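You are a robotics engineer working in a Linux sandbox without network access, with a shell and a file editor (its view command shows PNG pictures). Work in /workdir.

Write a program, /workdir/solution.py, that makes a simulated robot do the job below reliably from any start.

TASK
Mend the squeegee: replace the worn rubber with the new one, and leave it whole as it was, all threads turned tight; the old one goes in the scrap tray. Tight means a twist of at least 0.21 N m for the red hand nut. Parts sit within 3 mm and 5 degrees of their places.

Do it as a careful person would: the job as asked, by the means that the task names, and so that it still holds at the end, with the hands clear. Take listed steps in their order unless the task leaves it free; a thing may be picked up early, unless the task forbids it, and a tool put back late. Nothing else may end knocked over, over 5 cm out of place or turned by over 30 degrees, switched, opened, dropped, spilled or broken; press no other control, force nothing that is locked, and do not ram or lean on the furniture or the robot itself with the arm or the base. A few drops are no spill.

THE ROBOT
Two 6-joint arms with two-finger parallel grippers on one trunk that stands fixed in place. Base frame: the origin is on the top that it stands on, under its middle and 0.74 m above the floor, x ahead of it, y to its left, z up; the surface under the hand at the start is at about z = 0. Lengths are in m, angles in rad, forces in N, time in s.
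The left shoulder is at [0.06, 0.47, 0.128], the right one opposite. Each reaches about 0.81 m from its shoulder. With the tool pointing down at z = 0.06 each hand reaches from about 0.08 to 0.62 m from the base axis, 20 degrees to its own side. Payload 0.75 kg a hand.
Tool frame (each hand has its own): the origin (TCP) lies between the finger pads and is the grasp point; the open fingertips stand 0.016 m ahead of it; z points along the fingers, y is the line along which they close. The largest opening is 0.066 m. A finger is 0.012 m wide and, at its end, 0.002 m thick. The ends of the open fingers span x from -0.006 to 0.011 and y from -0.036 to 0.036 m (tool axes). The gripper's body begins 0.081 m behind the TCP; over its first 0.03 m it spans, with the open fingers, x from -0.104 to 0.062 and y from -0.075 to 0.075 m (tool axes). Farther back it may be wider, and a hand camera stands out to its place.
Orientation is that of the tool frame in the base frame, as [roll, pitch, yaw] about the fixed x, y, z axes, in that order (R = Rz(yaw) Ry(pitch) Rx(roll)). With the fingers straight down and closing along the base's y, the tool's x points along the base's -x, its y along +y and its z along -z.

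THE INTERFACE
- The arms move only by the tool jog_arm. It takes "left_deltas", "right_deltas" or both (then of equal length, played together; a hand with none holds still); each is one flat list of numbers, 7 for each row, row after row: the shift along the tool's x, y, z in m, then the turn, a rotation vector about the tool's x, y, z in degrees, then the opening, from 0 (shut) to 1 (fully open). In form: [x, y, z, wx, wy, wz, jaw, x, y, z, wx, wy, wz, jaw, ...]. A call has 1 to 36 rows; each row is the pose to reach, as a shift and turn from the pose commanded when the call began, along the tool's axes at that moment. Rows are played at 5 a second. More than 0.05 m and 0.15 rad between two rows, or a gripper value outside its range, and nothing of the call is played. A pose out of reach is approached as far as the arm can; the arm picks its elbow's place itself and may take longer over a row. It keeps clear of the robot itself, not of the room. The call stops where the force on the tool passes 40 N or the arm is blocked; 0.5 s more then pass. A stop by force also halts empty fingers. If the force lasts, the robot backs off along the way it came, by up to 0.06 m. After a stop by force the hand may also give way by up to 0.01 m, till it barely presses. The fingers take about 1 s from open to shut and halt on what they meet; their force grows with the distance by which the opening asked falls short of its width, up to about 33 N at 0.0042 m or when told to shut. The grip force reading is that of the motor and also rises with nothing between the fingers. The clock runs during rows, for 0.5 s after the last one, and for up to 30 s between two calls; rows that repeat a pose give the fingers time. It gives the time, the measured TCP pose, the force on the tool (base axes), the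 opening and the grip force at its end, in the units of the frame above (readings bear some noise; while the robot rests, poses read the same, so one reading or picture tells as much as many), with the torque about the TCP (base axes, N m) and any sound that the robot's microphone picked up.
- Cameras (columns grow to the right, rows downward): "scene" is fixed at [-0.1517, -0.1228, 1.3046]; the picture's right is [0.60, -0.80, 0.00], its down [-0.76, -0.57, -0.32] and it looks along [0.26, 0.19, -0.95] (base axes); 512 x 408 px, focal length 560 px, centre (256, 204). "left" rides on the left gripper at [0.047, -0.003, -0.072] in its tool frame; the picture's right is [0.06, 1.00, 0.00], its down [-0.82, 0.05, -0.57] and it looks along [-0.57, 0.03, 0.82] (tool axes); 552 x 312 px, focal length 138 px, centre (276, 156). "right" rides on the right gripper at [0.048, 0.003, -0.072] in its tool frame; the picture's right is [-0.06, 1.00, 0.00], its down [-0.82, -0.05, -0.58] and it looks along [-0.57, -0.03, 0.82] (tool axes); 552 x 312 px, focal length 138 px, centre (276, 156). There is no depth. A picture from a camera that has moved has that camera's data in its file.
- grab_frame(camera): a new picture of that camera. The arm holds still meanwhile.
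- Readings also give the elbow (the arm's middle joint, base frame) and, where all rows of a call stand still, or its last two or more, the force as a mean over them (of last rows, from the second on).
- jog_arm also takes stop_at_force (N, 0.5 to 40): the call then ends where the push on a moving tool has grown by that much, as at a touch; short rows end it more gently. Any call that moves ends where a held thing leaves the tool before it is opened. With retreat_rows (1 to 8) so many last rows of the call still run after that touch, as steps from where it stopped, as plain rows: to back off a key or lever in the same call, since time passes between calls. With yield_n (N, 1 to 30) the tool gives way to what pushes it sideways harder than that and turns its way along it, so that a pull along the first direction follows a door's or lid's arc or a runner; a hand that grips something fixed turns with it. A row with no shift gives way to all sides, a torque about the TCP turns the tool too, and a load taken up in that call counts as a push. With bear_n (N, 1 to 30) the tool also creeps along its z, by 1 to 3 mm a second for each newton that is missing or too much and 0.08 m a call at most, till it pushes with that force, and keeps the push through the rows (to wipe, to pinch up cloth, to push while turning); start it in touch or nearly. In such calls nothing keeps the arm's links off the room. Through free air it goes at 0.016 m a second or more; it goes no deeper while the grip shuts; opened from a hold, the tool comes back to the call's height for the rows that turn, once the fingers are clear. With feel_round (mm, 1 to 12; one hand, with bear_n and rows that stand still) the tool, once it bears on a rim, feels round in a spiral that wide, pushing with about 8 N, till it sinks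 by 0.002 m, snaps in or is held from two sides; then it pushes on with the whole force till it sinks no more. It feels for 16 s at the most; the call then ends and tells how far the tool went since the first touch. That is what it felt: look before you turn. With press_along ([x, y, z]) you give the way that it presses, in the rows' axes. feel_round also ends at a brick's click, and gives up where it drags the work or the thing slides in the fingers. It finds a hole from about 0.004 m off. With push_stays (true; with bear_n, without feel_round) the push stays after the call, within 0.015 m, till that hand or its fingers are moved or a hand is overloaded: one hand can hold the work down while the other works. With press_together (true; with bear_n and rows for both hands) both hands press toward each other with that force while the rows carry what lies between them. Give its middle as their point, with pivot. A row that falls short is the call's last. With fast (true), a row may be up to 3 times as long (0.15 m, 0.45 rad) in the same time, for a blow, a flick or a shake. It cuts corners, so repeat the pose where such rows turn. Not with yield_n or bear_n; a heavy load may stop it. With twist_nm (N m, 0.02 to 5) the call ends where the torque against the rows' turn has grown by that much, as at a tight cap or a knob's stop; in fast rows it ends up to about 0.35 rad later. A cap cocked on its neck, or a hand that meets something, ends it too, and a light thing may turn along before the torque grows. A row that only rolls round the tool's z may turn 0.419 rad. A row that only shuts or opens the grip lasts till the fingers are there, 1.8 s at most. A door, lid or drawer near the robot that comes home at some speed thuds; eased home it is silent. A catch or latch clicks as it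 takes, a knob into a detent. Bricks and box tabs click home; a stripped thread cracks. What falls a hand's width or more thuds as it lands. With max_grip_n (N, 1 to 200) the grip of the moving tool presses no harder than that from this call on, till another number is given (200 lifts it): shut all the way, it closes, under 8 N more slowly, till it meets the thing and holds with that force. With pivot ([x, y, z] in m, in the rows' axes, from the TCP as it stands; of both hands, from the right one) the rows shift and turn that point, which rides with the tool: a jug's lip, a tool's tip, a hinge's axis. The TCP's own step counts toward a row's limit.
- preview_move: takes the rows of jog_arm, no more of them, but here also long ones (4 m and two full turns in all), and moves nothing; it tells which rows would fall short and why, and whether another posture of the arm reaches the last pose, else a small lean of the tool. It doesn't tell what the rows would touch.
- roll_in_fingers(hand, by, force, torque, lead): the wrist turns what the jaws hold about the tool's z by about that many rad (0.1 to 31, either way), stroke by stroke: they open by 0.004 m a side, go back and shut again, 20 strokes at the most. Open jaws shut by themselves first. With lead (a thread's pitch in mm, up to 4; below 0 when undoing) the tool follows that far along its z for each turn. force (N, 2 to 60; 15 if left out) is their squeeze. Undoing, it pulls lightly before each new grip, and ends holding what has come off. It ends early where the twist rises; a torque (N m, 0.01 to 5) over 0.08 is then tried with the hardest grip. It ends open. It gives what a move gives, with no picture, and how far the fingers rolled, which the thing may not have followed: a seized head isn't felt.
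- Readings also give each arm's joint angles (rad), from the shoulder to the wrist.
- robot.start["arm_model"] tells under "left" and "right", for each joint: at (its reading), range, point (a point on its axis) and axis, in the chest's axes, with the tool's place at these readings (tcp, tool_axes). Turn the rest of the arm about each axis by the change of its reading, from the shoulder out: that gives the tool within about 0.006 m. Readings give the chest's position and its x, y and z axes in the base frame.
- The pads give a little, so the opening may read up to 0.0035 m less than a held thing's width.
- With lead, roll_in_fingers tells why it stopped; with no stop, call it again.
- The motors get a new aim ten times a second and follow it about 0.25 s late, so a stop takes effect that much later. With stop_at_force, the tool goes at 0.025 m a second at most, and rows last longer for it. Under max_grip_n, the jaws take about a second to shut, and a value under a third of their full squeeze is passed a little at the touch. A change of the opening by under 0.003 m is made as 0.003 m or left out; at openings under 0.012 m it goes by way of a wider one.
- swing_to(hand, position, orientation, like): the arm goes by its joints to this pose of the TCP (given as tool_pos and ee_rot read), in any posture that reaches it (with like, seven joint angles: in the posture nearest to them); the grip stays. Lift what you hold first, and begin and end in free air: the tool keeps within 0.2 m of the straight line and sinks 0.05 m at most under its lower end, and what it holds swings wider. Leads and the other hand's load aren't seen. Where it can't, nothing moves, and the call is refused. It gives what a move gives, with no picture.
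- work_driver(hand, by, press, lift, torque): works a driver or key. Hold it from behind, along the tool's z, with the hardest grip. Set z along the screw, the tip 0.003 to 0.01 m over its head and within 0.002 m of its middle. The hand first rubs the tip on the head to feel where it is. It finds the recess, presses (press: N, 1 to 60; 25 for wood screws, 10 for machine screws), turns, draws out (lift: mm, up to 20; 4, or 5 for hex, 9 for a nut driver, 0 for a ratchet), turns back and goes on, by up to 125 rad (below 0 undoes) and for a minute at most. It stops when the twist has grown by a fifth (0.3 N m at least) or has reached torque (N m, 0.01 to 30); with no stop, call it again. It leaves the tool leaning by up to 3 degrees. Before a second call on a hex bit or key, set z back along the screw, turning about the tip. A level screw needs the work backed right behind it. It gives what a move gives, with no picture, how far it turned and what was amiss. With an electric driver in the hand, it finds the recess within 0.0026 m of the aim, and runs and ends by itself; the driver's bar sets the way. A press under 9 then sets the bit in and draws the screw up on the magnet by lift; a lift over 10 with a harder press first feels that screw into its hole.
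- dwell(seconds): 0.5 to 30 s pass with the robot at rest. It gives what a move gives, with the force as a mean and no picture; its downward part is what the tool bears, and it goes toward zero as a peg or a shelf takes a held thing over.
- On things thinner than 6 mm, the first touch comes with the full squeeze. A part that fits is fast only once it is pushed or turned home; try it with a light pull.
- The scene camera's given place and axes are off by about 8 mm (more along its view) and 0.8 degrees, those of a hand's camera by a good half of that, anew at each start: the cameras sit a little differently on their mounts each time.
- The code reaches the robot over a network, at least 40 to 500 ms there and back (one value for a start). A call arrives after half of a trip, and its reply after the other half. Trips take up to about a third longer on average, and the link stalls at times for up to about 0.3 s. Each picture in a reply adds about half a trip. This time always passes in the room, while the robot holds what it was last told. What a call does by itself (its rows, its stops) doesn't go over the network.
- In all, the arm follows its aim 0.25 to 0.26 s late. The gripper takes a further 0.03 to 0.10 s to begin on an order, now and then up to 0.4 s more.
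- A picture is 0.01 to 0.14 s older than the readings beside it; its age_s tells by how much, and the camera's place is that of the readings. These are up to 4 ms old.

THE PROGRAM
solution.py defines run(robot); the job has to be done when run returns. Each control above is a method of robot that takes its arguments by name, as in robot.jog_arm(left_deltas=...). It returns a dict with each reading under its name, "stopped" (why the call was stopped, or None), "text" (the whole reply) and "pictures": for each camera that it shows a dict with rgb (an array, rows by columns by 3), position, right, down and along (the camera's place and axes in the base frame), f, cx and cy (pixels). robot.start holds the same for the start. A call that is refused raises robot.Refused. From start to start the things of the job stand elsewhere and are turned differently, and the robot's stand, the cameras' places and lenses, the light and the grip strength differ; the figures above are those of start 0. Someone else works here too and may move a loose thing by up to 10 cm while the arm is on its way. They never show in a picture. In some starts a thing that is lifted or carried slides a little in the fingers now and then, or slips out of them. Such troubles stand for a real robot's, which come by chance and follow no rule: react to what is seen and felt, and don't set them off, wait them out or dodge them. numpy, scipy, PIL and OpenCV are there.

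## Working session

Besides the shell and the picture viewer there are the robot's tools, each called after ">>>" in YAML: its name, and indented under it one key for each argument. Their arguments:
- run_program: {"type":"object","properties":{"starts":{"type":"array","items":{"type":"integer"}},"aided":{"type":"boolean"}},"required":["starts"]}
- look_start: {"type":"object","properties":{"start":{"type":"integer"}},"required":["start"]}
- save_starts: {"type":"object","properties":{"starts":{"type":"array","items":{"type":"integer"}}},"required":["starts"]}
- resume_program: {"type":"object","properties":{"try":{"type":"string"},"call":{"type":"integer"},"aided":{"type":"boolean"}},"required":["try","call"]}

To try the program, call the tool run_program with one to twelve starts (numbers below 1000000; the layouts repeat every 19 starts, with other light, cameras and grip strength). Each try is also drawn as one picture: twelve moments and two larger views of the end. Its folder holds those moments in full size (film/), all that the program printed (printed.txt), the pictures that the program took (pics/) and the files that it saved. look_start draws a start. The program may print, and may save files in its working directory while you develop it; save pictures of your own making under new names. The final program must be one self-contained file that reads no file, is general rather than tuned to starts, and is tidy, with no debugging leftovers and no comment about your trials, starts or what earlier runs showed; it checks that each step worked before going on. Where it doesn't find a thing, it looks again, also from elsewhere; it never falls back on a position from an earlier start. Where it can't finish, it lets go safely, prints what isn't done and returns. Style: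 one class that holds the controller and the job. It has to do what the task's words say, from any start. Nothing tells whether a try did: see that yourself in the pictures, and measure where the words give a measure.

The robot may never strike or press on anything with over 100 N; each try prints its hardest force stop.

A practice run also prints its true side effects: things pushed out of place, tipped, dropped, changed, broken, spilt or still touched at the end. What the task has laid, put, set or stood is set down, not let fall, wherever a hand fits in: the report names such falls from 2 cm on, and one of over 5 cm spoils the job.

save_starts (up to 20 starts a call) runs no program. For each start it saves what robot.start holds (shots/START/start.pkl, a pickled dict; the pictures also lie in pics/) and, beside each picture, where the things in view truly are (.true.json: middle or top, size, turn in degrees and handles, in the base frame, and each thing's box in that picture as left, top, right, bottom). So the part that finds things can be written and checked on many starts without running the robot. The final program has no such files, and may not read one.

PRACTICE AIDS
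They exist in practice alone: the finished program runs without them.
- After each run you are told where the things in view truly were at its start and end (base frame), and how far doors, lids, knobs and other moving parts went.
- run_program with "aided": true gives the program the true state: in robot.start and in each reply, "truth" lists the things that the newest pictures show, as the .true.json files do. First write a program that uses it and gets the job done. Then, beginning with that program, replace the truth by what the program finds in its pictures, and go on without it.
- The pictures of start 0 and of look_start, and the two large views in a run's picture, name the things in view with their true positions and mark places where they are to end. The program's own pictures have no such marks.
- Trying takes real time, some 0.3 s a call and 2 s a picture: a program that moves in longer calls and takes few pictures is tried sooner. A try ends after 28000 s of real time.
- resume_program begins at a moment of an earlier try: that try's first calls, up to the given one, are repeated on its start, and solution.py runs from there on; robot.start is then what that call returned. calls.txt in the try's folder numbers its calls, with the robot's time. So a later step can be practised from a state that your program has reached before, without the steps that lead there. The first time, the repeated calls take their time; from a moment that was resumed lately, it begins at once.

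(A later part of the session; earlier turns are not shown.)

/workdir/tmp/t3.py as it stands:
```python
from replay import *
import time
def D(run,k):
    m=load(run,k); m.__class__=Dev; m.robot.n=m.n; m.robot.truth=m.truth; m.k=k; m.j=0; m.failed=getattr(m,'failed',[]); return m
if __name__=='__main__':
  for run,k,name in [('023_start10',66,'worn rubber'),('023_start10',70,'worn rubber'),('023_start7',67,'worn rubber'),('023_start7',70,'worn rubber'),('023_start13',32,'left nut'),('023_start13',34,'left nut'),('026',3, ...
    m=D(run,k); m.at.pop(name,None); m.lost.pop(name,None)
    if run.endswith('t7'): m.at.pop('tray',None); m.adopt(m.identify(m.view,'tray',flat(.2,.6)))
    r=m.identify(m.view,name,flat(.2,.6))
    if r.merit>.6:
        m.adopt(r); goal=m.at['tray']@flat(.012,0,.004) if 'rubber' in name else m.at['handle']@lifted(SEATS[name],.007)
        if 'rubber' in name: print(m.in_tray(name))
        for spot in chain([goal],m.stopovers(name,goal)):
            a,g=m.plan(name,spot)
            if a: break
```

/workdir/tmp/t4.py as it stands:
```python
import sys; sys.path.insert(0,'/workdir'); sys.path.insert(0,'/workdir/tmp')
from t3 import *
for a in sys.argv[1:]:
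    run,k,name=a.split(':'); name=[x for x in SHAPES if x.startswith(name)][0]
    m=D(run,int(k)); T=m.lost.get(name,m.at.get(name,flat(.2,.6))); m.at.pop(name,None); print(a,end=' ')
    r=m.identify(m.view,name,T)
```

```bash
cd /workdir && python3 tmp/t4.py 053_start521:{146,147,154,161,162,169}:left 050_start521:{131,136,137,145,148}:left 050_start529:{118,129,130,141,142,143,144}:left 2>&1 | cut -c1-170; python3 replay.py 1 2 053_start521:154:raw 053_start521:169:raw
```

```text
053_start521:146:left   #650 v146 l identify left nut merit 0.76 (0.85/0.80) fits 36 3s [144.9  60.7  13.2] yaw -135 tilt 90 | true [146.  61.  15.] yaw 45 tilt 90
053_start521:147:left   #652 v147 l identify left nut merit 0.74 (0.82/0.79) fits 38 3s [145.2  60.7  12.7] yaw -135 tilt 92 | true [146.  61.  15.] yaw 45 tilt 90
053_start521:154:left   #685 v154 l identify left nut merit 0.90 (0.90/0.89) fits 5 1s [160.2  53.    8. ] yaw -0 tilt 0 | true [162.  53.   8.] yaw -28 tilt 0
053_start521:161:left   #722 v161 l identify left nut merit 0.83 (0.90/0.89) fits 35 3s [180.2  39.6  11.6] yaw 48 tilt 89 | true [181.  41.  15.] yaw 47 tilt 90
053_start521:162:left   #724 v162 l identify left nut merit 0.84 (0.90/0.90) fits 5 1s [179.5  40.3  11.4] yaw 47 tilt 88 | true [181.  41.  15.] yaw 47 tilt 90
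053_start521:169:left   #761 v169 l identify left nut merit 0.89 (0.89/0.89) fits 5 1s [162.8  63.    8. ] yaw -135 tilt 0 | true [164.  63.   8.] yaw 188 tilt 0
050_start521:131:left   #576 v131 l identify left nut merit 0.86 (0.88/0.85) fits 5 1s [ 46.2 116.6   8. ] yaw 0 tilt 0 | true [ 46. 115.   8.] yaw 241 tilt 180
050_start521:136:left   #604 v136 l identify left nut merit 0.76 (0.77/0.76) fits 54 4s [82.6 89.8  8. ] yaw -0 tilt 0 | true [83. 88.  8.] yaw 120 tilt 180
050_start521:137:left   #606 v137 l identify left nut merit 0.88 (0.90/0.86) fits 5 1s [81.4 88.7  8. ] yaw 102 tilt 180 | true [83. 88.  8.] yaw 120 tilt 180
050_start521:145:left   #648 v145 l identify left nut merit 0.68 (0.75/0.72) fits 38 3s [145.   60.9  13.2] yaw -135 tilt 92 | true [146.  61.  15.] yaw 45 tilt 90
050_start521:148:left   #670 v148 l identify left nut merit 0.81 (0.88/0.86) fits 5 1s [145.2  61.4  14. ] yaw -135 tilt 91 | true [146.  61.  15.] yaw 45 tilt 90
050_start529:118:left   #542 v118 l identify left nut merit 0.82 (0.89/0.87) fits 49 3s [212.4 225.1  17.3] yaw 93 tilt 161 | true [212. 223.   8.] yaw -61 tilt 0
050_start529:129:left   #580 v129 r identify left nut merit 0.38 (0.44/0.33) fits 35 3s [ 396.8 -180.5    8. ] yaw 0 tilt 0 | true [ 124. -139.    8.] yaw 28 tilt 0
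050_start529:130:left   #582 v130 r identify left nut merit 0.44 (0.47/0.40) fits 33 3s [ 398.7 -175.9    8. ] yaw -0 tilt 0 | true [ 124. -139.    8.] yaw 28 tilt 0
050_start529:141:left   #613 v141 r identify left nut merit 0.33 (0.36/0.30) fits 34 3s [ 419.4 -169.5    8. ] yaw -0 tilt 0 | true [ 124. -139.    8.] yaw 28 tilt 0
050_start529:142:left   #615 v142 r identify left nut merit 0.39 (0.40/0.38) fits 34 3s [ 419.7 -167.5    8. ] yaw -0 tilt 180 | true [ 124. -139.    8.] yaw 28 tilt 0
050_start529:143:left   #617 v143 r identify left nut merit 0.37 (0.41/0.33) fits 32 3s [ 421.2 -165.5    8. ] yaw 0 tilt 0 | true [ 124. -139.    8.] yaw 28 tilt 0
050_start529:144:left   #619 v144 r identify left nut merit 0.39 (0.68/0.62) fits 33 3s [ 422.3 -165.7   22.4] yaw 172 tilt 121 | true [ 124. -139.    8.] yaw 28 tilt 0
```

```bash
cd /workdir && ls && cat build.sh && wc -l src/*.py && grep -n "def identify" -A75 src/d_see.py
```

```text
__pycache__
build.sh
core.py
ctl.py
dev.py
lab.py
lg.sh
mend.py
montage.py
pics
probe.sh
replay.py
runs
shots
solution.py
src
start0
stress.sh
sub.py
sum.sh
tmp
vis.py
zoom.py
#!/bin/bash
# build.sh [final]
cd /workdir && cat src/a_geom.py src/b_vision.py src/c_arm.py src/d_see.py src/e_job.py > mend.py
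if [ "$1" = final ]; then cp mend.py solution.py; else printf "import sys; sys.path.insert(0,'/workdir')\nfrom dev import run\n" > solution.py; fi
python3 -c "import mend"
  247 src/a_geom.py
  191 src/b_vision.py
  300 src/c_arm.py
  287 src/d_see.py
  472 src/e_job.py
 1497 total
233:    def identify(self, view, name, T):
234-        """The best match for a thing in a view, at this pose or wherever its colour shows."""
235-        poses = reversals(name, T) if 'rubber' in name else [T]
236-        if name in NUTS:
237-            lying = self.rest(name, flat(*middle(name, T)[:2]))
238-            poses += [tipped(name, T, np.pi - tilt(T), np.arctan2(-T[1, 2], -T[0, 2])),
239-                      lying, tipped(name, lying, np.pi)]
240-        results = [self.weigh(view, name, U) for U in poses]
241-        for guess in self.guesses(view, name) if max(result.merit for result in results) < CLEAR else ():
242-            results.append(self.weigh(view, name, guess, 2))
243-            if CLEAR > results[-1].merit > .3:
244-                results.append(self.weigh(view, name, results[-1].T))
245-            if results[-1].merit > CLEAR + .1:
246-                break
247-        return self.weigh(view, name, max(results, key=lambda result: result.merit).T, alone=False)
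248-
249-    def regard(self, name, T, height):
250-        """Looks down on a pose with the nearer hand, each time from a little elsewhere, and identifies the thing."""
251-        self.use(self.nearest_arm(T[:3, 3]))
252-        if self.arm.jaw < 1:
253-            self.rise()
254-            self.jaws(OPEN)
255-        aside = np.r_[RANDOM.uniform(-.1, .1, 2) * height, 0]
256-        yaw = None if height < .12 else heading(T) + RANDOM.uniform(-.15, .15)
257-        self.lookout(middle(name, T) + aside, height, yaw)
258-        return self.identify(self.snap(), name, self.lost.get(name, T))
259-
260-    def confirm(self, name, T):
261-        """Tells whether a thing shows clearly from close by. One that does not lie flat must do so twice alike."""
262-        for height in (.09, .1, .09) if name in NUTS else (.16, .19, .15):
263-            self.lost[name] = T
264-            result = self.regard(name, T, height)
265-            if result.merit < .25:
266-                return False
267-            moved = size(middle(name, result.T) - middle(name, T))
268-            if result.merit > .55 and moved < (.008 if result.loose[name][2] else .02 if name in NUTS else .05):
269-                self.adopt(result)
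270-                del self.lost[name]
271-                return True
272-            T = result.T
273-        return False
274-
275-    def find(self, name):
276-        """Looks for a thing where it was last seen, then sweeps the table from there on."""
277-        last = self.at.pop(name, self.lost.get(name))
278-        if last is not None and self.confirm(name, last):
279-            return
280-        stops = [flat(x, y * side, 0, np.pi / 2) for x, y in ((.27, .07), (.27, .25), (.27, .43), (.14, .16))
281-                 for side in (1, -1)]
282-        stops.sort(key=lambda stop: size(gap(stop, self.tool() if last is None else last)[:2]))
283-        for stop in [last] * (last is not None) + stops:
284-            hint = self.regard(name, stop, .18 if name in NUTS else .26)
285-            if hint.merit > (.1 if name in NUTS else .3) and self.confirm(name, hint.T):
286-                return
287-        raise RuntimeError(f'the {name} is nowhere to be seen')
```

```bash
cd /workdir && cat src/a_geom.py src/b_vision.py
```

```text
"""Replaces the worn rubber of a squeegee with the new one.

The hand cameras match simple solid models to the edges in their pictures. Each match places the things
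and also teaches a Kalman filter how far the hand truly lies from where its motors read it.
"""
from contextlib import suppress
from functools import cache
from itertools import chain, product
from types import SimpleNamespace

import cv2
import numpy as np
from scipy.linalg import block_diag
from scipy.ndimage import uniform_filter1d
from scipy.optimize import least_squares, linprog
from scipy.spatial import ConvexHull
from scipy.spatial.transform import Rotation

MM, DEG = 1e-3, np.pi / 180
RANDOM = np.random.default_rng(0)


# Poses are 4 x 4 matrices; a small motion is a shift and a rotation vector, both in base axes.

def spin(vector):
    return cv2.Rodrigues(np.array(vector, float))[0]


def pose(position=(0, 0, 0), rotation=np.eye(3)):
    T = np.eye(4)
    T[:3, :3], T[:3, 3] = rotation, position
    return T


def flat(x, y, z=0, yaw=0):
    return pose((x, y, z), spin((0, 0, yaw)))


def downward(x, y, z, yaw=0, lean=0):
    """A tool pose with the fingers down, leaning about the line along which they close."""
    return flat(x, y, z, yaw) @ pose(rotation=spin((0, np.pi + lean, 0)))


def lifted(T, height):
    return pose((0, 0, height)) @ T


def heading(T):
    return np.arctan2(-T[0, 1], T[1, 1])


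def tilt(T):
    return np.arccos(np.clip(T[2, 2], -1, 1))


def apply(T, points):
    return points @ T[:3, :3].T + T[:3, 3]


def inv(T):
    return pose(-T[:3, :3].T @ T[:3, 3], T[:3, :3].T)


def nudged(T, motion, pivot=None):
    pivot = T[:3, 3] if pivot is None else pivot
    R = spin(motion[3:])
    return pose(pivot + motion[:3] - R @ pivot, R) @ T


def gap(A, B):
    """The motion that takes B to A."""
    return np.concatenate([A[:3, 3] - B[:3, 3], cv2.Rodrigues(A[:3, :3] @ B[:3, :3].T)[0].ravel()])


def size(vector):
    return np.linalg.norm(vector, axis=-1)


def leeway(xy, yaw=0, z=0, tilt=0, roll=0):
    """Standard deviations of a pose, from millimetres and degrees. A long thing may also roll about its length."""
    return np.array([xy * MM, xy * MM, z * MM, tilt * DEG, (tilt + roll) * DEG, yaw * DEG])


# Models, in millimetres. A stuff's tint is its log red/green and log blue/green against the table, and their spread.

TINTS = {'table': (0, 0, .06), 'wood': (.30, -.36, .1), 'blue': (-.45, .85, .15), 'metal': (-.02, .13, .1),
         'mirror': (.1, 0, .3), 'orange': (.45, -.45, .25), 'green': (-.65, -.3, .15), 'red': (1, .1, .2),
         'brass': (.25, -.7, .2), 'grey': (-.04, .2, .08), 'hole': (0, .1, .7), 'hand': (0, .1, .1)}
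STUFFS = list(TINTS)


def solid(stuff, corners, traced=True):
    """A convex solid: its planes, and its edges with the two planes that meet in each."""
    corners = np.array(corners, float) * MM
    hull = ConvexHull(corners)
    planes, face = np.unique(hull.equations.round(7), axis=0, return_inverse=True)
    face = face.ravel()
    edges = np.array([(*np.delete(hull.simplices[i], k), face[i], face[j]) for i, row in enumerate(hull.neighbors)
                      for k, j in enumerate(row) if i < j and face[i] != face[j]])
    return dict(stuff=STUFFS.index(stuff), planes=planes, edges=corners[edges[:, :2]], faces=edges[:, 2:],
                traced=traced)


def box(stuff, xs, ys, zs, traced=True):
    return solid(stuff, [(x, y, z) for x in xs for y in ys for z in zs], traced)


def drum(stuff, x, y, zs, radius, sides=16):
    angles = np.arange(sides) * 2 * np.pi / sides
    return solid(stuff, [(x + radius * np.cos(a), y + radius * np.sin(a), z) for a in angles for z in zs])


def ridge(stuff, xs, ys, zs, radius):
    """A box with its upper edges rounded."""
    arc = np.radians([0, 30, 60, 90])
    ball = np.array([(np.cos(a) * np.cos(b), np.sin(a) * np.cos(b), np.sin(b)) for a in arc for b in arc])
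    top = np.vstack([(xs[i], ys[j], zs[1]) + radius * (ball - 1) * (2 * i - 1, 2 * j - 1, 1)
                     for i, j in np.ndindex(2, 2)])
    return solid(stuff, np.vstack([top, top * (1, 1, 0) + (0, 0, zs[0])]))


def plate(xs, ys, zs):
    return [box('metal', xs, ys, (zs[1] - .05, zs[1])), box('mirror', xs, ys, (zs[0], zs[1] - .05), False)]


@cache
def bar_on_edge(side):
    """The clamp bar with this narrow side up; its broad faces then mirror the table."""
    return [box('metal', (side * 14.95, side * 15), (-100, 100), (0, 12)),
            box('mirror', (-side * 15, side * 14.95), (-100, 100), (0, 12), False)]


def holes(top, x=0):
    return [drum('hole', x, y, (top - .01, top + .05), 5) for y in (-55, 55)]


def rubber(stuff, width=50):
    return [box(stuff, (-12 - width / 2, -12 + width / 2), (-100, 100), (0, 9))] + holes(9, 12 * (width / 50 - 1))


def trough(half_width, half_length, height, radius):
    """A floor and four walls, each with half of its two round corners."""
    solids = [box('grey', (3 - half_width, half_width - 3), (3 - half_length, half_length - 3), (0, 4))]
    for side in (0, 90, 180, 270):
        arc = np.radians(side + np.array([-45, -22, -.01, .01, 22, 45]))
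        out = np.c_[np.cos(arc), np.sin(arc)]
        rim = np.sign(out) * (half_width - radius, half_length - radius) + radius * out
        solids.append(solid('grey', [(x, y, z) for x, y in rim for z in (0, height)]))
    return solids


@cache
def fingers(width):
    """The gripper at this opening, as far as it hides things from its own camera."""
    finger = [(8.9, 0, 12.3), (-1.1, 0, 12.3), (8.9, 2, 12.3), (-1.1, 2, 12.3), (17.4, 0, -28.7), (17.4, 20.5, -28.7),
              (-18.1, 0, -33.7), (-18.1, 20, -33.7), (-28, 0, -58.7), (19, 0, -58.7), (19, 40, -58.7)]
    carriage = [(x, y, z) for y in (0, 45) for x, z in [(17, -29), (23, -38), (25, -48), (25, -66), (-26, -66)]]
    body = box('hand', (-104, 10), (-75, 75), (-110, -76), False)
    return [solid('hand', (np.array(part) + (0, width / MM / 2, 0)) * (1, side, 1), False)
            for part in (finger, carriage) for side in (1, -1)] + [body]


@cache
def skin(width):
    """Points all over the outside of the gripper at this opening."""
    finger = [(x, side * (width / MM / 2 + y), 12.3 - back) for back in range(0, 42, 6) for side in (1, -1)
              for x in (-1.1 - .41 * back, 4, 8.9 + .21 * back) for y in (0, 2 + .45 * back)]
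    body = [(x, y, -81) for x in np.linspace(-104, 62, 9) for y in (-35, -12, 12, 35)]
    return np.array(finger + body + [(0, y, -81) for y in (-75, -55, 55, 75)]) * MM


NUT = [drum('red', 0, 0, (6, 16), 14.7, 24), drum('brass', 0, 0, (0, 16.05), 7.5)]
SHAPES = {
    'cradle': [box('wood', (-28.1, 89.8), (-125, 125), (.5, 12)), box('wood', (-28.1, -16.2), (-125, 125), (.5, 17)),
               *[box('wood', (20.1, 89.8), (side * 101.3, side * 125), (12, 23.6)) for side in (1, -1)],
               box('wood', (76.3, 89.8), (-101.3, 101.3), (12, 23.6))],
    'handle': plate((-15, 75), (-100, 100), (12, 20)) + [ridge('blue', (40, 75), (-100, 100), (20, 37.4), 6.1)]
    + [drum('mirror', 0, y, (20, 52), 3.5) for y in (-55, 55)],
    'worn rubber': rubber('orange'), 'new rubber': rubber('green'),
    'clamp bar': plate((-15, 15), (-100, 100), (0, 12)) + holes(12),
    'left nut': NUT, 'right nut': NUT, 'tray': trough(55, 125, 30, 10)}
CORNERS = {name: np.vstack([s['edges'] for s in solids]).reshape(-1, 3) for name, solids in SHAPES.items()}
BOUNDS = {name: np.percentile(corners, (0, 100), axis=0) for name, corners in CORNERS.items()}
NUTS = ('left nut', 'right nut')

# Each part's place on the handle, whose frame lies at table level midway between the studs.
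SEATS = {'worn rubber': flat(0, 0, .020), 'new rubber': flat(0, 0, .020), 'clamp bar': flat(0, 0, .029),
         'left nut': flat(0, .055, .041), 'right nut': flat(0, -.055, .041)}
HOLES = np.array([(0, .055, .005), (0, -.055, .005)])
STUD_TOP, PITCH, THREAD = .052, 1.25 * MM, 7.5 * MM
TIGHT = .21     # the twist asked for at a nut
TRAY_FLOOR = .004
FAR = .34       # the table beyond is left to the leaflet

# How a dropped part may come to rest: tilt and yaw of a nut; height and lean of a long part, or a nut, on the studs.
ATTITUDES = [(0, 0), (180, 0), *product((90, 45, 135), range(0, 360, 45))]
HANGS = [(0, 0), (.012, 15), (.024, 15), (.024, 0)], [(.007, 0)]

# What to search a picture for: stuff, the middle of its top face in the thing's frame, and that face's size.
MARKS = {'handle': ('blue', (.057, 0, .034), (.035, .2)), 'tray': ('grey', (0, 0, .02), (.11, .25)),
         'worn rubber': ('orange', (-.012, 0, .009), (.05, .2)), 'new rubber': ('green', (-.012, 0, .009), (.05, .2)),
         'clamp bar': ('metal', (0, 0, .012), (.03, .2)), 'bar on edge': ('metal', (0, 0, .03), (.012, .2)),
         **dict.fromkeys(NUTS, ('red', (0, 0, .011), (.028, .028)))}


def middle(name, T):
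    return apply(T, np.array(MARKS[name][1]))


def lowest(name, T):
    return apply(T, CORNERS[name])[:, 2].min()


@cache
def footprint(name):
    """Points all over a thing's underside."""
    low, high = BOUNDS[name]
    return np.mgrid[low[0] + .003:high[0] - .002:.003, low[1] + .003:high[1] - .002:.003, 0:1].reshape(3, -1).T


def turned(name, T, angle=np.pi):
    """The thing's pose after a turn about the upright through its middle."""
    return nudged(T, np.r_[np.zeros(5), angle], middle(name, T))


def reversals(name, T):
    """The pose, and that with the thing's ends changed over."""
    return [T, nudged(T, np.r_[0, 0, 0, np.pi * T[:3, 2]], middle(name, T))]


def tipped(name, T, angle, yaw=0):
    """The thing at the same spot and level, but tilted by this angle."""
    U = flat(*middle(name, T), yaw) @ pose(rotation=spin((0, angle, 0))) @ pose(-np.array(MARKS[name][1]))
    return lifted(U, lowest(name, T) - lowest(name, U))


def girth(name, grasp):
    """How wide a thing is between the fingers, with the tool at this pose in its frame."""
    return np.ptp(BOUNDS[name][:, 2 if abs(grasp[2, 1]) > .7 else 0])


def alike(name, T):
    """The poses that come to the same for a thing."""
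    if name not in NUTS:
        return reversals(name, T) if name == 'worn rubber' else [T]
    rolls = np.arange(0, 360, 15) if 10 * DEG < tilt(T) < 170 * DEG else [0]
    return [turned(name, T, yaw * DEG) @ flat(0, 0, 0, roll * DEG) for yaw in range(0, 360, 45) for roll in rolls]


# Pictures. A view holds a camera's pose T, focal length f, centre c and the picture rgb.

def project(view, points):
    local = apply(inv(view['T']), points)
    return local[..., :2] / np.maximum(local[..., 2:], 1e-4) * view['f'] + view['c']


def sample(image, pixels):
    pixels = (pixels - .5).astype(np.float32)
    return cv2.remap(image, pixels[..., 0], pixels[..., 1], cv2.INTER_LINEAR, borderMode=cv2.BORDER_REPLICATE)


def in_frame(view, pixels):
    return ((pixels > 3) & (pixels < np.array(view['rgb'].shape[1::-1]) - 3)).all(-1)


def tint(rgb):
    level = np.log(rgb + 12)
    return level[..., ::2] - level[..., 1:2]


def cast(view, pixels, bodies):
    """Depth and stuff of what the bodies show at these pixels."""
    rays = np.c_[(pixels - view['c']) / view['f'], np.ones(len(pixels))]
    depth, stuff = np.full(len(rays), 1e9), np.zeros(len(rays), int)
    for body in bodies:
        camera = inv(body['T']) @ view['T']
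        for s in body['solids']:
            normals = s['planes'][:, :3]
            slope = rays @ (normals @ camera[:3, :3]).T
            cut = -(normals @ camera[:3, 3] + s['planes'][:, 3]) / np.where(abs(slope) < 1e-12, 1e-12, slope)
            near, far = np.where(slope < 0, cut, 0).max(1), np.where(slope >= 0, cut, 1e9).min(1)
            hit = (near > 0) & (near < far) & (near < depth)
            depth[hit], stuff[hit] = near[hit], s['stuff']
    return depth, stuff


def outline(view, bodies):
    """Points on the visible edges of the bodies, with the stuffs expected on their two sides."""
    marks = []
    for k, body in enumerate(bodies):
        eye = apply(inv(body['T']), view['T'][:3, 3])
        for s in body['solids']:
            if not (s['traced'] and body['traced']):
                continue
            front = (s['planes'][:, :3] @ eye + s['planes'][:, 3] > 0)[s['faces']]
            edges = apply(body['T'], s['edges'][front[:, 0] != front[:, 1]])
            ends = project(view, edges)
            for (a, b), count in zip(edges, np.minimum(size(ends[:, 1] - ends[:, 0]) / 3 + .75, 80).astype(int)):
                way = (b - a) / size(b - a)
                lengthwise = abs(way @ body['T'][:3, 1]) > .7
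                marks += [(*(a + (b - a) * (i + .5) / count), *way, k, s['stuff'], lengthwise) for i in range(count)]
    marks = np.reshape(marks, (-1, 9))
    marks = marks[in_frame(view, project(view, marks[:, :3]))]
    point, (who, own, lengthwise) = marks[:, :3], marks[:, 6:].T.astype(int)
    pixel, distance = project(view, point), apply(inv(view['T']), point)[:, 2]
    tangent = project(view, point + 1e-4 * marks[:, 3:6]) - pixel
    tangent /= size(tangent)[:, None] + 1e-12
    normal = tangent[:, ::-1] * (1, -1)
    depth, stuff = cast(view, np.vstack([pixel + k * normal for k in (0, -2.5, -.4, .4, 2.5)]), bodies)
    stuff = stuff.reshape(5, len(point))
    keep = ((distance > .01) & (depth[:len(point)] > distance - .002) & (stuff != STUFFS.index('hand')).all(0)
            & (stuff[1] == stuff[2]) & (stuff[2] != stuff[3]) & (stuff[3] == stuff[4]) & (stuff[2:4] == own).any(0))
    found = dict(point=point, who=who, lengthwise=lengthwise > 0, pixel=pixel, distance=distance, tangent=tangent,
                 normal=normal, sides=stuff[2:4].T)
    return {key: value[keep] for key, value in found.items()}


def likeness(edge, change):
    """How well changes of tint across the outline points, a row for each point, agree with the expected ones."""
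    sides = np.array(list(TINTS.values()))[edge['sides']]
    wanted = (sides[:, 1, :2] - sides[:, 0, :2])[:, None]
    return np.exp(-(size(change - wanted) / (size(sides[:, :, 2])[:, None] + .3 * size(wanted))) ** 2 / 2)


def contrast(colours, edge, shifts, width):
    """A rough count of the outline points that lie on a fitting edge, for each column of shifts in the picture."""
    pixels, across = edge['pixel'][:, None] + shifts, width * edge['normal'][:, None]
    change = sample(colours, pixels + across) - sample(colours, pixels - across)
    return (likeness(edge, change[..., :2]) * np.clip(size(change) / .15 - .3, 0, 1)).sum(0)


def edge_scores(view, edge, reach):
    """Places half a pixel apart across each outline point, and how well each shows the edge."""
    offsets = np.arange(-reach - 3, reach + 3.01, .5)
    line = edge['pixel'][:, None] + offsets[:, None] * edge['normal'][:, None]
    rgb = sum(sample(view['rgb'], line + k * edge['tangent'][:, None]) for k in (-1, 0, 1)) / 3
    slope = size(rgb[:, 2:] - rgb[:, :-2])[:, 4:-4]
    before, peak, after = slope[:, :-2], slope[:, 1:-1], slope[:, 2:]
    place = offsets[6:-6] + np.clip(.25 * (before - after) / np.minimum(before - 2 * peak + after, -1e-6), -.25, .25)
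    tints = tint(uniform_filter1d(rgb, 3, axis=1))
    sharp = np.clip((peak - 4) / 10, 0, 1) * (peak >= before) * (peak > after)
    return place, sharp * likeness(edge, tints[:, 10:-2] - tints[:, 2:-10])


def flow(view, edge, bodies, pivot):
    """How the outline points move in the picture with a motion of the camera and one of each body."""
    slopes = np.concatenate([np.tile(np.eye(2) * view['f'], (len(edge['who']), 1, 1)),
                             (view['c'] - edge['pixel'])[..., None]], 2)
    slopes = slopes / edge['distance'][:, None, None] @ view['T'][:3, :3].T

    def about(centre):
        return np.concatenate([slopes, np.cross((edge['point'] - centre)[:, None], slopes)], 2)

    held = np.array([body['held'] for body in bodies])[edge['who'], None, None]
    return np.concatenate([-about(pivot) * ~held] + [about(body['T'][:3, 3]) * (edge['who'] == k)[:, None, None]
                                                     for k, body in enumerate(bodies)], 2)


def fit(view, bodies, covariance, pivot):
    """Moves the camera (about the pivot) and the bodies, each within its leeway, till outlines and picture agree."""
    roots = [np.kron(np.eye(2), body['axes']) * body['leeway'] for body in bodies]
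    spread = block_diag(covariance, *[root @ root.T for root in roots]) + 1e-14 * np.eye(6 * len(bodies) + 6)
    prior, root = np.linalg.inv(spread), np.linalg.cholesky(spread)
    blocks = [slice(k, k + 6) for k in range(0, len(spread), 6)]
    colours = cv2.GaussianBlur(np.dstack([tint(view['rgb']), np.log(view['rgb'].mean(2) + 12)]), (0, 0), .8)
    x, camera, placed = np.zeros(len(spread)), view, bodies
    for tolerance, scales in ((3.5, (1, .5)), (2.5, (.5, .2)), (2.5, ()), (1.8, ()), (1.2, ()), (.8, ()), (.6, ())):
        edge = outline(camera, placed)
        if not len(edge['who']):
            return None
        motion = flow(camera, edge, placed, pivot + x[:3])
        J = np.einsum('ni,nij->nj', edge['normal'], motion)
        change = np.zeros(len(x))
        for scale, block in product(scales, blocks):
            doubt = size(J @ root[:, block]) * scale
            if doubt.max() > 1.5:
                draws = np.vstack([change, change + scale * RANDOM.standard_normal((400, 6)) @ root[:, block].T])
                part = np.flatnonzero(doubt > .01)
                shifts = (motion[part] @ draws.T).transpose(0, 2, 1)
                worth = contrast(colours, {key: value[part] for key, value in edge.items()}, shifts, tolerance)
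                change = draws[(worth - ((draws + x) @ prior * (draws + x)).sum(1) / 2).argmax()]
        if not scales:
            place, score = edge_scores(view, edge, int(2 * tolerance + 1.5))
            for _ in range(4):
                off = place - (J @ change)[:, None]
                weight = score / (1 + (off / tolerance) ** 2) ** 2 / max(tolerance, 1) ** 2
                best = np.arange(len(J)), weight.argmax(1)
                information = J.T * weight[best] @ J + prior
                change = np.linalg.solve(information, J.T @ (weight * place)[best] - prior @ x)
        x += change
        camera = dict(view, T=nudged(view['T'], x[:6], pivot))
        placed = [dict(body, T=nudged(nudged(body['T'], x[block]), x[:6] * body['held'], pivot))
                  for block, body in zip(blocks[1:], bodies)]
    return dict(edge, off=off[best], good=(abs(off[best]) < 1) & (score[best] > .15), bodies=placed, error=x[:6],
                covariance=np.linalg.inv(information)[:6, :6])


def search(view, mark, level):
    """Likely poses of a thing lying at this level, by the colour and size of its top face, the likeliest first."""
    stuff, centre, extent = mark
    cell = .003
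    grid = np.stack(np.meshgrid(np.arange(-.06, .56, cell), np.arange(-.66, .66, cell), level + centre[2],
                                indexing='ij'), -1)[:, :, 0]
    pixels = project(view, grid)
    offset = grid - view['T'][:3, 3]
    seen = in_frame(view, pixels) & (sample(view['blind'], pixels) < .5) & (size(offset) < -2.6 * offset[..., 2])
    if seen.sum() < 500:
        return []
    rgb = sample(view['rgb'], pixels)
    light = rgb.mean(2)
    table = np.median(rgb[seen & (light >= np.median(light[seen]))], axis=0)
    *wanted, spread = TINTS[stuff]
    hue = tint(rgb) - tint(table)
    like = np.exp(-(size(hue - wanted) / (spread + .3 * size(wanted))) ** 2 / 2)
    if stuff == 'grey':
        like = np.clip((.72 - light / table.mean()) / .15, 0, 1) * np.sqrt(like)
    elif stuff == 'metal':
        like = np.clip((hue[..., 1] - .02) / .06, 0, 1) * (like > .3) * (light > .35 * table.mean())
    elif stuff == 'red':
        like = np.clip((hue[..., 0] + np.minimum(hue[..., 1], 0) - .12) / .08, 0, 2)
    like = like * seen
    span = np.arange(-50, 51) * cell
    span = span[abs(span) < size(extent) / 2 + .015]
    offsets = np.stack(np.meshgrid(span, span, indexing='ij'), -1)
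    yaws = np.arange(0, np.pi, 5 * DEG) if extent[1] > extent[0] else [0]
    scores = []
    for yaw in yaws:
        beyond = (abs(offsets @ spin((0, 0, yaw))[:2, :2]) - np.array(extent) / 2).max(2)
        inside, around = beyond < 0, (beyond > .004) & (beyond < .015)
        scores.append(sum(cv2.filter2D(image, -1, part / part.sum(), borderType=cv2.BORDER_CONSTANT)
                          for image, part in ((1.5 * like - .5 * seen, inside), (-like, around))))
    best, turn = np.max(scores, 0) * (grid[..., 0] < FAR + .08), np.argmax(scores, 0)
    poses, floor = [], np.clip(best.max() / 2, .15, .3)
    while best.max() > floor and len(poses) < 3:
        peak = np.unravel_index(best.argmax(), best.shape)
        poses.append(flat(*grid[peak], yaws[turn[peak]]) @ pose(-np.array(centre)))
        best[size(grid - grid[peak]) < extent[1] / 2 + .01] = 0
    return poses
```

```bash
cd /workdir && cat src/c_arm.py
```

```text
# The robot.

SIDES = {'left': 1, 'right': -1}
JOINTS = [0, 1, 3, 4, 5, 6]                         # the third reading belongs to no joint
SLACK = np.array([3.5, 9, 6, 2.5, 1.5, 5]) * 1e-3   # how far each joint's aim must lead before it moves
WOBBLE = np.array([.0009] * 3 + [.004] * 3)         # the part of the hand's error that changes from place to place
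OPEN, WRIST = .0659, 2.9                            # the widest opening, and how far the wrist rolls either way
STRAIGHT = .2                                       # the elbow's reading when the arm is stretched out
PLAY = .014                                         # how much wider than a thing the fingers come down on it
CRUISE = .088                                       # at this height the hand clears the squeegee
POSTS = [((0, 0), .05), ((.06, .47), .1), ((.06, -.47), .1)]        # middle and radius of the robot's three feet
TIP = np.array([3.85, 0, 12.3]) * MM
FINGER_EDGES = np.array([[[8.7, 2.05, 12.3], [17, 20.1, -28.7]], [[8.7, 0, 12.3], [-1, .1, 12.3]],
                         [[-1, .1, 12.3], [-17.95, 4.83, -33.7]]]) * MM
SLIDE = np.array([4 * MM, .7 * MM, 3 * MM, DEG, 5 * DEG, DEG])      # how a held thing may have shifted, in tool axes
LEVER = np.array([1, 1, 1, .05, .05, .05])                          # weighs a turn against a shift
AROUND = np.array([(0, 0, 0)] + [spin((0, 0, k * 72 * DEG))[:, 0] * r for r in (.003, .008) for k in range(5)])
CLEAR = .75                                                         # a match of this merit leaves no doubt


class Mender:
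    """Controls the two arms, one at a time, and does the job. A step that fails raises RuntimeError."""

    def __init__(self, robot):
        self.robot, self.now = robot, robot.start
        self.arms = [self.new_arm(name, side, robot.start) for name, side in SIDES.items()]
        # For each arm: joint offsets, a shift and a wobble. Last: shift and turn of the frame that the cradle defines.
        spread = np.r_[.015, .01, .01, .04, .025, .055, [.003] * 3, [.0007] * 3, [.004] * 3]
        self.error, self.doubt = np.zeros(33), np.diag(np.r_[spread, spread, 1e-4, 1e-4, 1e-4] ** 2)
        self.anchor = np.array([.25, 0, 0])
        self.at = {}            # poses of the things that are known; that of the held one is in the tool frame
        self.lost = {}          # where things that have to be found again were last seen
        self.booked = {}        # table room kept free for a thing
        self.failed = []        # tool poses at which the last grasps went wrong
        self.pushed = (0, 0)    # how the last shove went over the table
        self.gripped = None     # what the fingers are shut on
        self.held = None        # the same, once it is lifted
        self.girth = 0.0        # how wide that is between the fingers
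        for self.arm in self.arms:
            self.observe(self.error_map(self.arm, self.joints())[:3], np.zeros(3), np.eye(3) * .005 ** 2)

    @staticmethod
    def new_arm(name, side, start):
        """An arm's model and state. The right arm's joints are counted the way of the left one's."""
        model, sense = start['arm_model'][name], np.array([side, 1, 1, side, 1, side])
        zero, axes, points, limits = (np.array(model[key])[JOINTS] for key in ('at', 'axis', 'point', 'range'))
        tool = pose(model['tcp'], Rotation.from_matrix(np.transpose(model['tool_axes'])).as_matrix())
        return SimpleNamespace(name=name, side=side, sense=sense, zero=sense * zero, axes=sense[:, None] * axes,
                               points=points, limits=limits, tool=tool, chest=pose(start['chest position']),
                               foot=points[0, :2], first=15 * (side < 0), jaw=1.0, lead=np.zeros(6), way=np.zeros(6),
                               slack=SLACK.copy(), mount=None, blind=None, eye=np.eye(4), parked=False)

    # Where the hand is

    def reading(self, key):
        return self.now[f'{self.arm.name}_{key}']

    def read_pose(self):
        return pose(self.reading('tool_pos'), Rotation.from_euler('xyz', self.reading('ee_rot')).as_matrix())

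    @staticmethod
    def forward(arm, angles):
        """The tool's pose as the motors would read it, and its Jacobian."""
        T, axes, points = arm.chest, [], []
        for angle, axis, point in zip(angles - arm.zero, arm.axes, arm.points):
            axes.append(T[:3, :3] @ axis)
            points.append(apply(T, point))
            R = spin(axes[-1] * angle)
            T = pose(points[-1] - R @ points[-1], R) @ T
        T = T @ arm.tool
        return T, np.hstack([np.cross(axes, T[:3, 3] - np.array(points)), axes]).T

    def inverse(self, arm, T, angles):
        """The joint angles near these that give a read pose, with the elbow bent."""
        for _ in range(25):
            reached, J = self.forward(arm, angles)
            miss = gap(T, reached)
            if abs(miss).max() < 1e-5 and angles[2] > STRAIGHT + .03:
                return angles
            change = np.linalg.solve(J.T @ J + 1e-7 * np.eye(6), J.T @ miss)
            angles = angles + change * .4 / max(.4, abs(change).max())
        raise RuntimeError('a pose is out of reach')

    def joints(self):
        """The joint angles that fit the read pose; the read ones, if the arm is too straight to tell."""
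        angles = self.arm.sense * np.array(self.reading('joint angles'))[JOINTS]
        with suppress(RuntimeError):
            return self.inverse(self.arm, self.read_pose(), angles)
        return angles

    def error_map(self, arm, angles):
        """How the filter's state moves the true tool away from the read one."""
        T, J = self.forward(arm, angles)
        H = np.zeros((6, 33))
        H[:, arm.first:arm.first + 15] = np.c_[J, np.eye(6)[:, :3], np.eye(6)]
        H[:2, 30:32] = np.eye(2)
        H[:, 32] = np.r_[np.cross((0, 0, 1), T[:3, 3] - self.anchor), 0, 0, 1]
        return H

    def observe(self, H, surprise, noise):
        gain = self.doubt @ H.T @ np.linalg.inv(H @ self.doubt @ H.T + noise)
        self.error, self.doubt = self.error + gain @ surprise, self.doubt - gain @ H @ self.doubt

    def tool(self):
        return nudged(self.read_pose(), self.error_map(self.arm, self.joints()) @ self.error)

    def aim(self, arm, T, angles):
        """Joint readings at which the tool truly is at T."""
        for _ in range(2):
            angles = self.inverse(arm, nudged(T, -self.error_map(arm, angles) @ self.error), angles)
        return angles

    def posture(self, arm, T):
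        """As aim, but with the elbow up and all joints within their range."""
        out = (T[:3, 3] - .2 * T[:3, 2])[:2] - arm.foot
        angles = np.array([-np.arctan2(out[1], out[0]), .2, 1.4, 0, 1.4, 0])
        across = self.forward(arm, angles)[0][:3, 0]
        angles[5] = np.arctan2(across @ T[:3, 1], across @ T[:3, 0])
        angles = self.aim(arm, T, angles)
        angles[5] = (angles[5] + np.pi) % (2 * np.pi) - np.pi
        if (angles < arm.limits[:, 0] + .03).any() or (angles > arm.limits[:, 1] - .03).any():
            raise RuntimeError('a pose is beyond the joints')
        return angles

    def reaches(self, T):
        with suppress(RuntimeError):
            return self.posture(self.arm, T) is not None
        return False

    def feasible(self, goal):
        """The goal, or else the first pose that the arm can take on the way from there to an easy one."""
        out = goal[:2, 3] - self.arm.foot
        easy = self.facing(self.arm.foot + .35 * out / size(out), goal[2, 3])
        poses = (nudged(goal, gap(easy, goal) * share) for share in (0, .04, .08, .15, .3, .6))
        return next(filter(self.reaches, poses), easy)

    # Moving

    def send(self, rows, **options):
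        self.arm.parked = False
        deltas = [float(value) for row in rows for value in (*row, self.arm.jaw)]
        self.now = self.robot.jog_arm(**{f'{self.arm.name}_deltas': deltas}, **options)
        stopped = self.now['stopped']
        if stopped:
            self.arm.lead = np.zeros(6)
        if self.held and not self.grips():
            name, self.held, self.gripped = self.held, None, None
            self.lost[name] = self.tool() @ self.at.pop(name)
            raise RuntimeError(f'the {name} slipped out of the fingers')
        if stopped and 'twist_nm' not in options:
            raise RuntimeError(stopped)

    def play(self, aims):
        """Takes the arm through these joint aims, of which the first is the present one."""
        poses = [self.forward(self.arm, aims[0])[0]]
        for before, after in zip(aims, aims[1:] + aims[-1:]):
            move = gap(self.forward(self.arm, after)[0], poses[-1])
            parts = int(max(size(move[:3]) / .04, size(move[3:]) / .125)) + 1
            poses += [self.forward(self.arm, angles)[0] for angles in np.linspace(before, after, parts + 1)[1:]]
        for k in range(0, len(poses) - 1, 20):
            moves = [gap(inv(poses[k]) @ T, np.eye(4)) for T in poses[k + 1:k + 21]]
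            self.send([(*move[:3], *np.degrees(move[3:])) for move in moves])

    def step(self, goal, share=1.0, free=True):
        """One straight move towards the goal, each joint's aim leading by the slack of its friction."""
        arm, here, start = self.arm, self.tool(), self.joints()
        goal = nudged(here, gap(goal, here) * share) if share < 1 else goal
        end = self.posture(arm, goal)
        swing = np.arccos(np.clip(here[:3, 2] @ goal[:3, 2], -1, 1))
        motion = np.r_[goal[:3, 3] - here[:3, 3], np.cross(here[:3, 2], goal[:3, 2]) / np.sinc(swing / np.pi)]
        count = int(max(size(motion[:3]) / .027, (abs(end - start)[[0, 3, 5]].sum() + size(motion[3:])) / .1)) + 1
        way_points, angles = [], start
        for k in range(1, count):
            with suppress(RuntimeError):
                angles = self.aim(arm, nudged(here, motion * k / count), angles)
                way_points.append(np.r_[angles[:5], start[5] + (end[5] - start[5]) * k / count])
        lead, aims = arm.lead, [start + arm.lead]
        for before, after in zip([start] + way_points, way_points + [end]):
            way = np.sign(after - before) * (abs(after - before) > np.array([5, 5, 5, 10, 10, 15]) * 1e-4)
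            lead = np.where(way != 0, way * np.maximum(arm.slack, way * lead), lead)
            aims.append(after + lead)
        self.play(aims)
        reached = self.joints()
        lead = aims[-1] - reached
        if free:
            moved = (way * (reached - start) > 1.5e-3) | (abs(after - before) > .01)
            learnt = np.clip(arm.slack + .15 * (way * lead - arm.slack), .6 * SLACK, 1.8 * SLACK)
            arm.slack = np.where(moved & (way * arm.way < 0) & (count == 1), learnt, arm.slack)
            lead = np.where(moved, way * arm.slack, np.clip(lead, -2.5 * arm.slack, 2.5 * arm.slack))
            arm.way = np.where(moved, way, arm.way)
        arm.lead = lead

    def settle(self, goal, tolerance=.001):
        """Steps towards the goal till it is there. Where something bears the hand, it eases off instead."""
        for k in range(7):
            miss = gap(goal, self.tool())
            if size(miss[:3]) < tolerance and size(miss[3:]) < 12 * tolerance:
                return
            self.step(goal, share=.7 if k else 1)
            if self.reading('ft_force')[2] > 11:
                return self.step(lifted(self.tool(), .001))

    def aloft(self, T):
        """The tool pose, raised till hand and load clear all that lies on the table."""
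        top = max([STUD_TOP + .02 * bool(self.lost)]
                  + [apply(U, CORNERS[name])[:, 2].max() for name, U in self.at.items() if name != self.held])
        bottom = apply(T, skin(OPEN))[:, 2].min()
        if self.held:
            bottom = min(bottom, lowest(self.held, T @ self.at[self.held]))
        return lifted(T, max(0, CRUISE - T[2, 3], top + .012 - bottom))

    def rise(self):
        """Goes straight up till hand and load are clear; where the arm cannot, it draws in for the last of the way."""
        here = self.tool()
        climb = self.aloft(here)[2, 3] - here[2, 3]
        for height in np.arange(climb, .005, -.01):
            if self.reaches(lifted(here, height + .003)):
                self.step(lifted(here, height))
                climb -= height
                break
        if climb > .005:
            self.step(self.feasible(self.aloft(self.tool())))

    def travel(self, goal):
        """Goes up, across and to the goal, or to a safe height over it. A long load is turned where it has room."""
        self.rise()
        here, goal = self.tool(), self.feasible(self.aloft(goal))
        if self.held and self.held not in NUTS and abs(gap(goal, here)[5]) > 25 * DEG:
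            turns = [[pose((x, self.arm.side * y, max(here[2, 3], goal[2, 3])), T[:3, :3]) for T in (here, goal)]
                     for x in (.2, .24) for y in np.arange(0, .31, .05)]
            turns.sort(key=lambda turn: size(gap(turn[0], here)[:3]) + size(gap(turn[1], goal)[:3]) / 2)
            for T in next((turn for turn in turns if all(map(self.reaches, turn))), turns[0]):
                self.step(T)
        self.step(goal)

    def sink(self, goal, depth=0.0, stride=.002):
        """Feels its way down till it is this deep under the goal or something bears the hand. Gives the height left."""
        height, owed, forces = self.tool()[2, 3] - goal[2, 3], 0, [2]
        for _ in range(60):
            if height < .0006 - depth:
                break
            asked = min(stride, height + depth + .0003)
            self.step(lifted(goal, height - asked), free=False)
            done = height - (self.tool()[2, 3] - goal[2, 3])
            height, force = height - done, self.reading('ft_force')[2]
            owed = np.clip(asked - done, 0, asked) + (owed if done < asked / 2 else 0)
            if owed > .006 or (owed > .0025 and force > np.median(forces) + 4.5):
                break
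            if done > asked / 2:
                forces.append(force)
        return height

    def roll(self, to, lead=0.0, pace=.4, **options):
        """Rolls the wrist to this angle along a thread of this lead. Gives the angle rolled, clockwise from above."""
        arm, start = self.arm, self.joints()
        count = int(abs(start[5] - to) / pace) + 1
        angles = np.r_[1:count + 1, count] * (start[5] - to) / count
        advances = lead * angles / (2 * np.pi)
        aim = self.inverse(arm, self.read_pose() @ pose((0, 0, advances[-1])), start) + arm.lead
        aim[5] += to - start[5]
        self.send([(0, 0, advance, 0, 0, np.degrees(angle)) for advance, angle in zip(advances, angles)], **options)
        if not self.now['stopped']:
            arm.lead = aim - self.joints()
        return start[5] - self.joints()[5]

    def jaws(self, width, **options):
        """Moves the fingers. Before they let go, the arm stops pushing, so that it does not jump."""
        arm = self.arm
        if self.gripped:
            self.play([self.joints() + arm.lead, self.joints()])
            arm.lead = np.zeros(6)
        aim = self.joints() + arm.lead
        arm.jaw, self.gripped = min(1.0, width / OPEN), None
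        self.send([(0,) * 6] * 3, **options)
        arm.lead = aim - self.joints()

    def grips(self):
        return -.005 < self.reading('width') - self.girth < .003

    def park(self):
        if not self.arm.parked:
            self.travel(downward(.28, .38 * self.arm.side, .25))
            self.arm.parked = True

    def use(self, arm):
        """Makes this arm the working one, with the other out of its way."""
        for self.arm in self.arms:
            if self.arm is not arm:
                self.park()
        self.arm = arm

    def nearest_arm(self, point):
        return min(self.arms, key=lambda arm: size(point[:2] - arm.foot))

    def facing(self, point, height):
        """The tool over a point, with its camera towards the shoulder."""
        out = point[:2] - self.arm.foot
        return downward(*point[:2], height, np.arctan2(out[1], out[0]))
```

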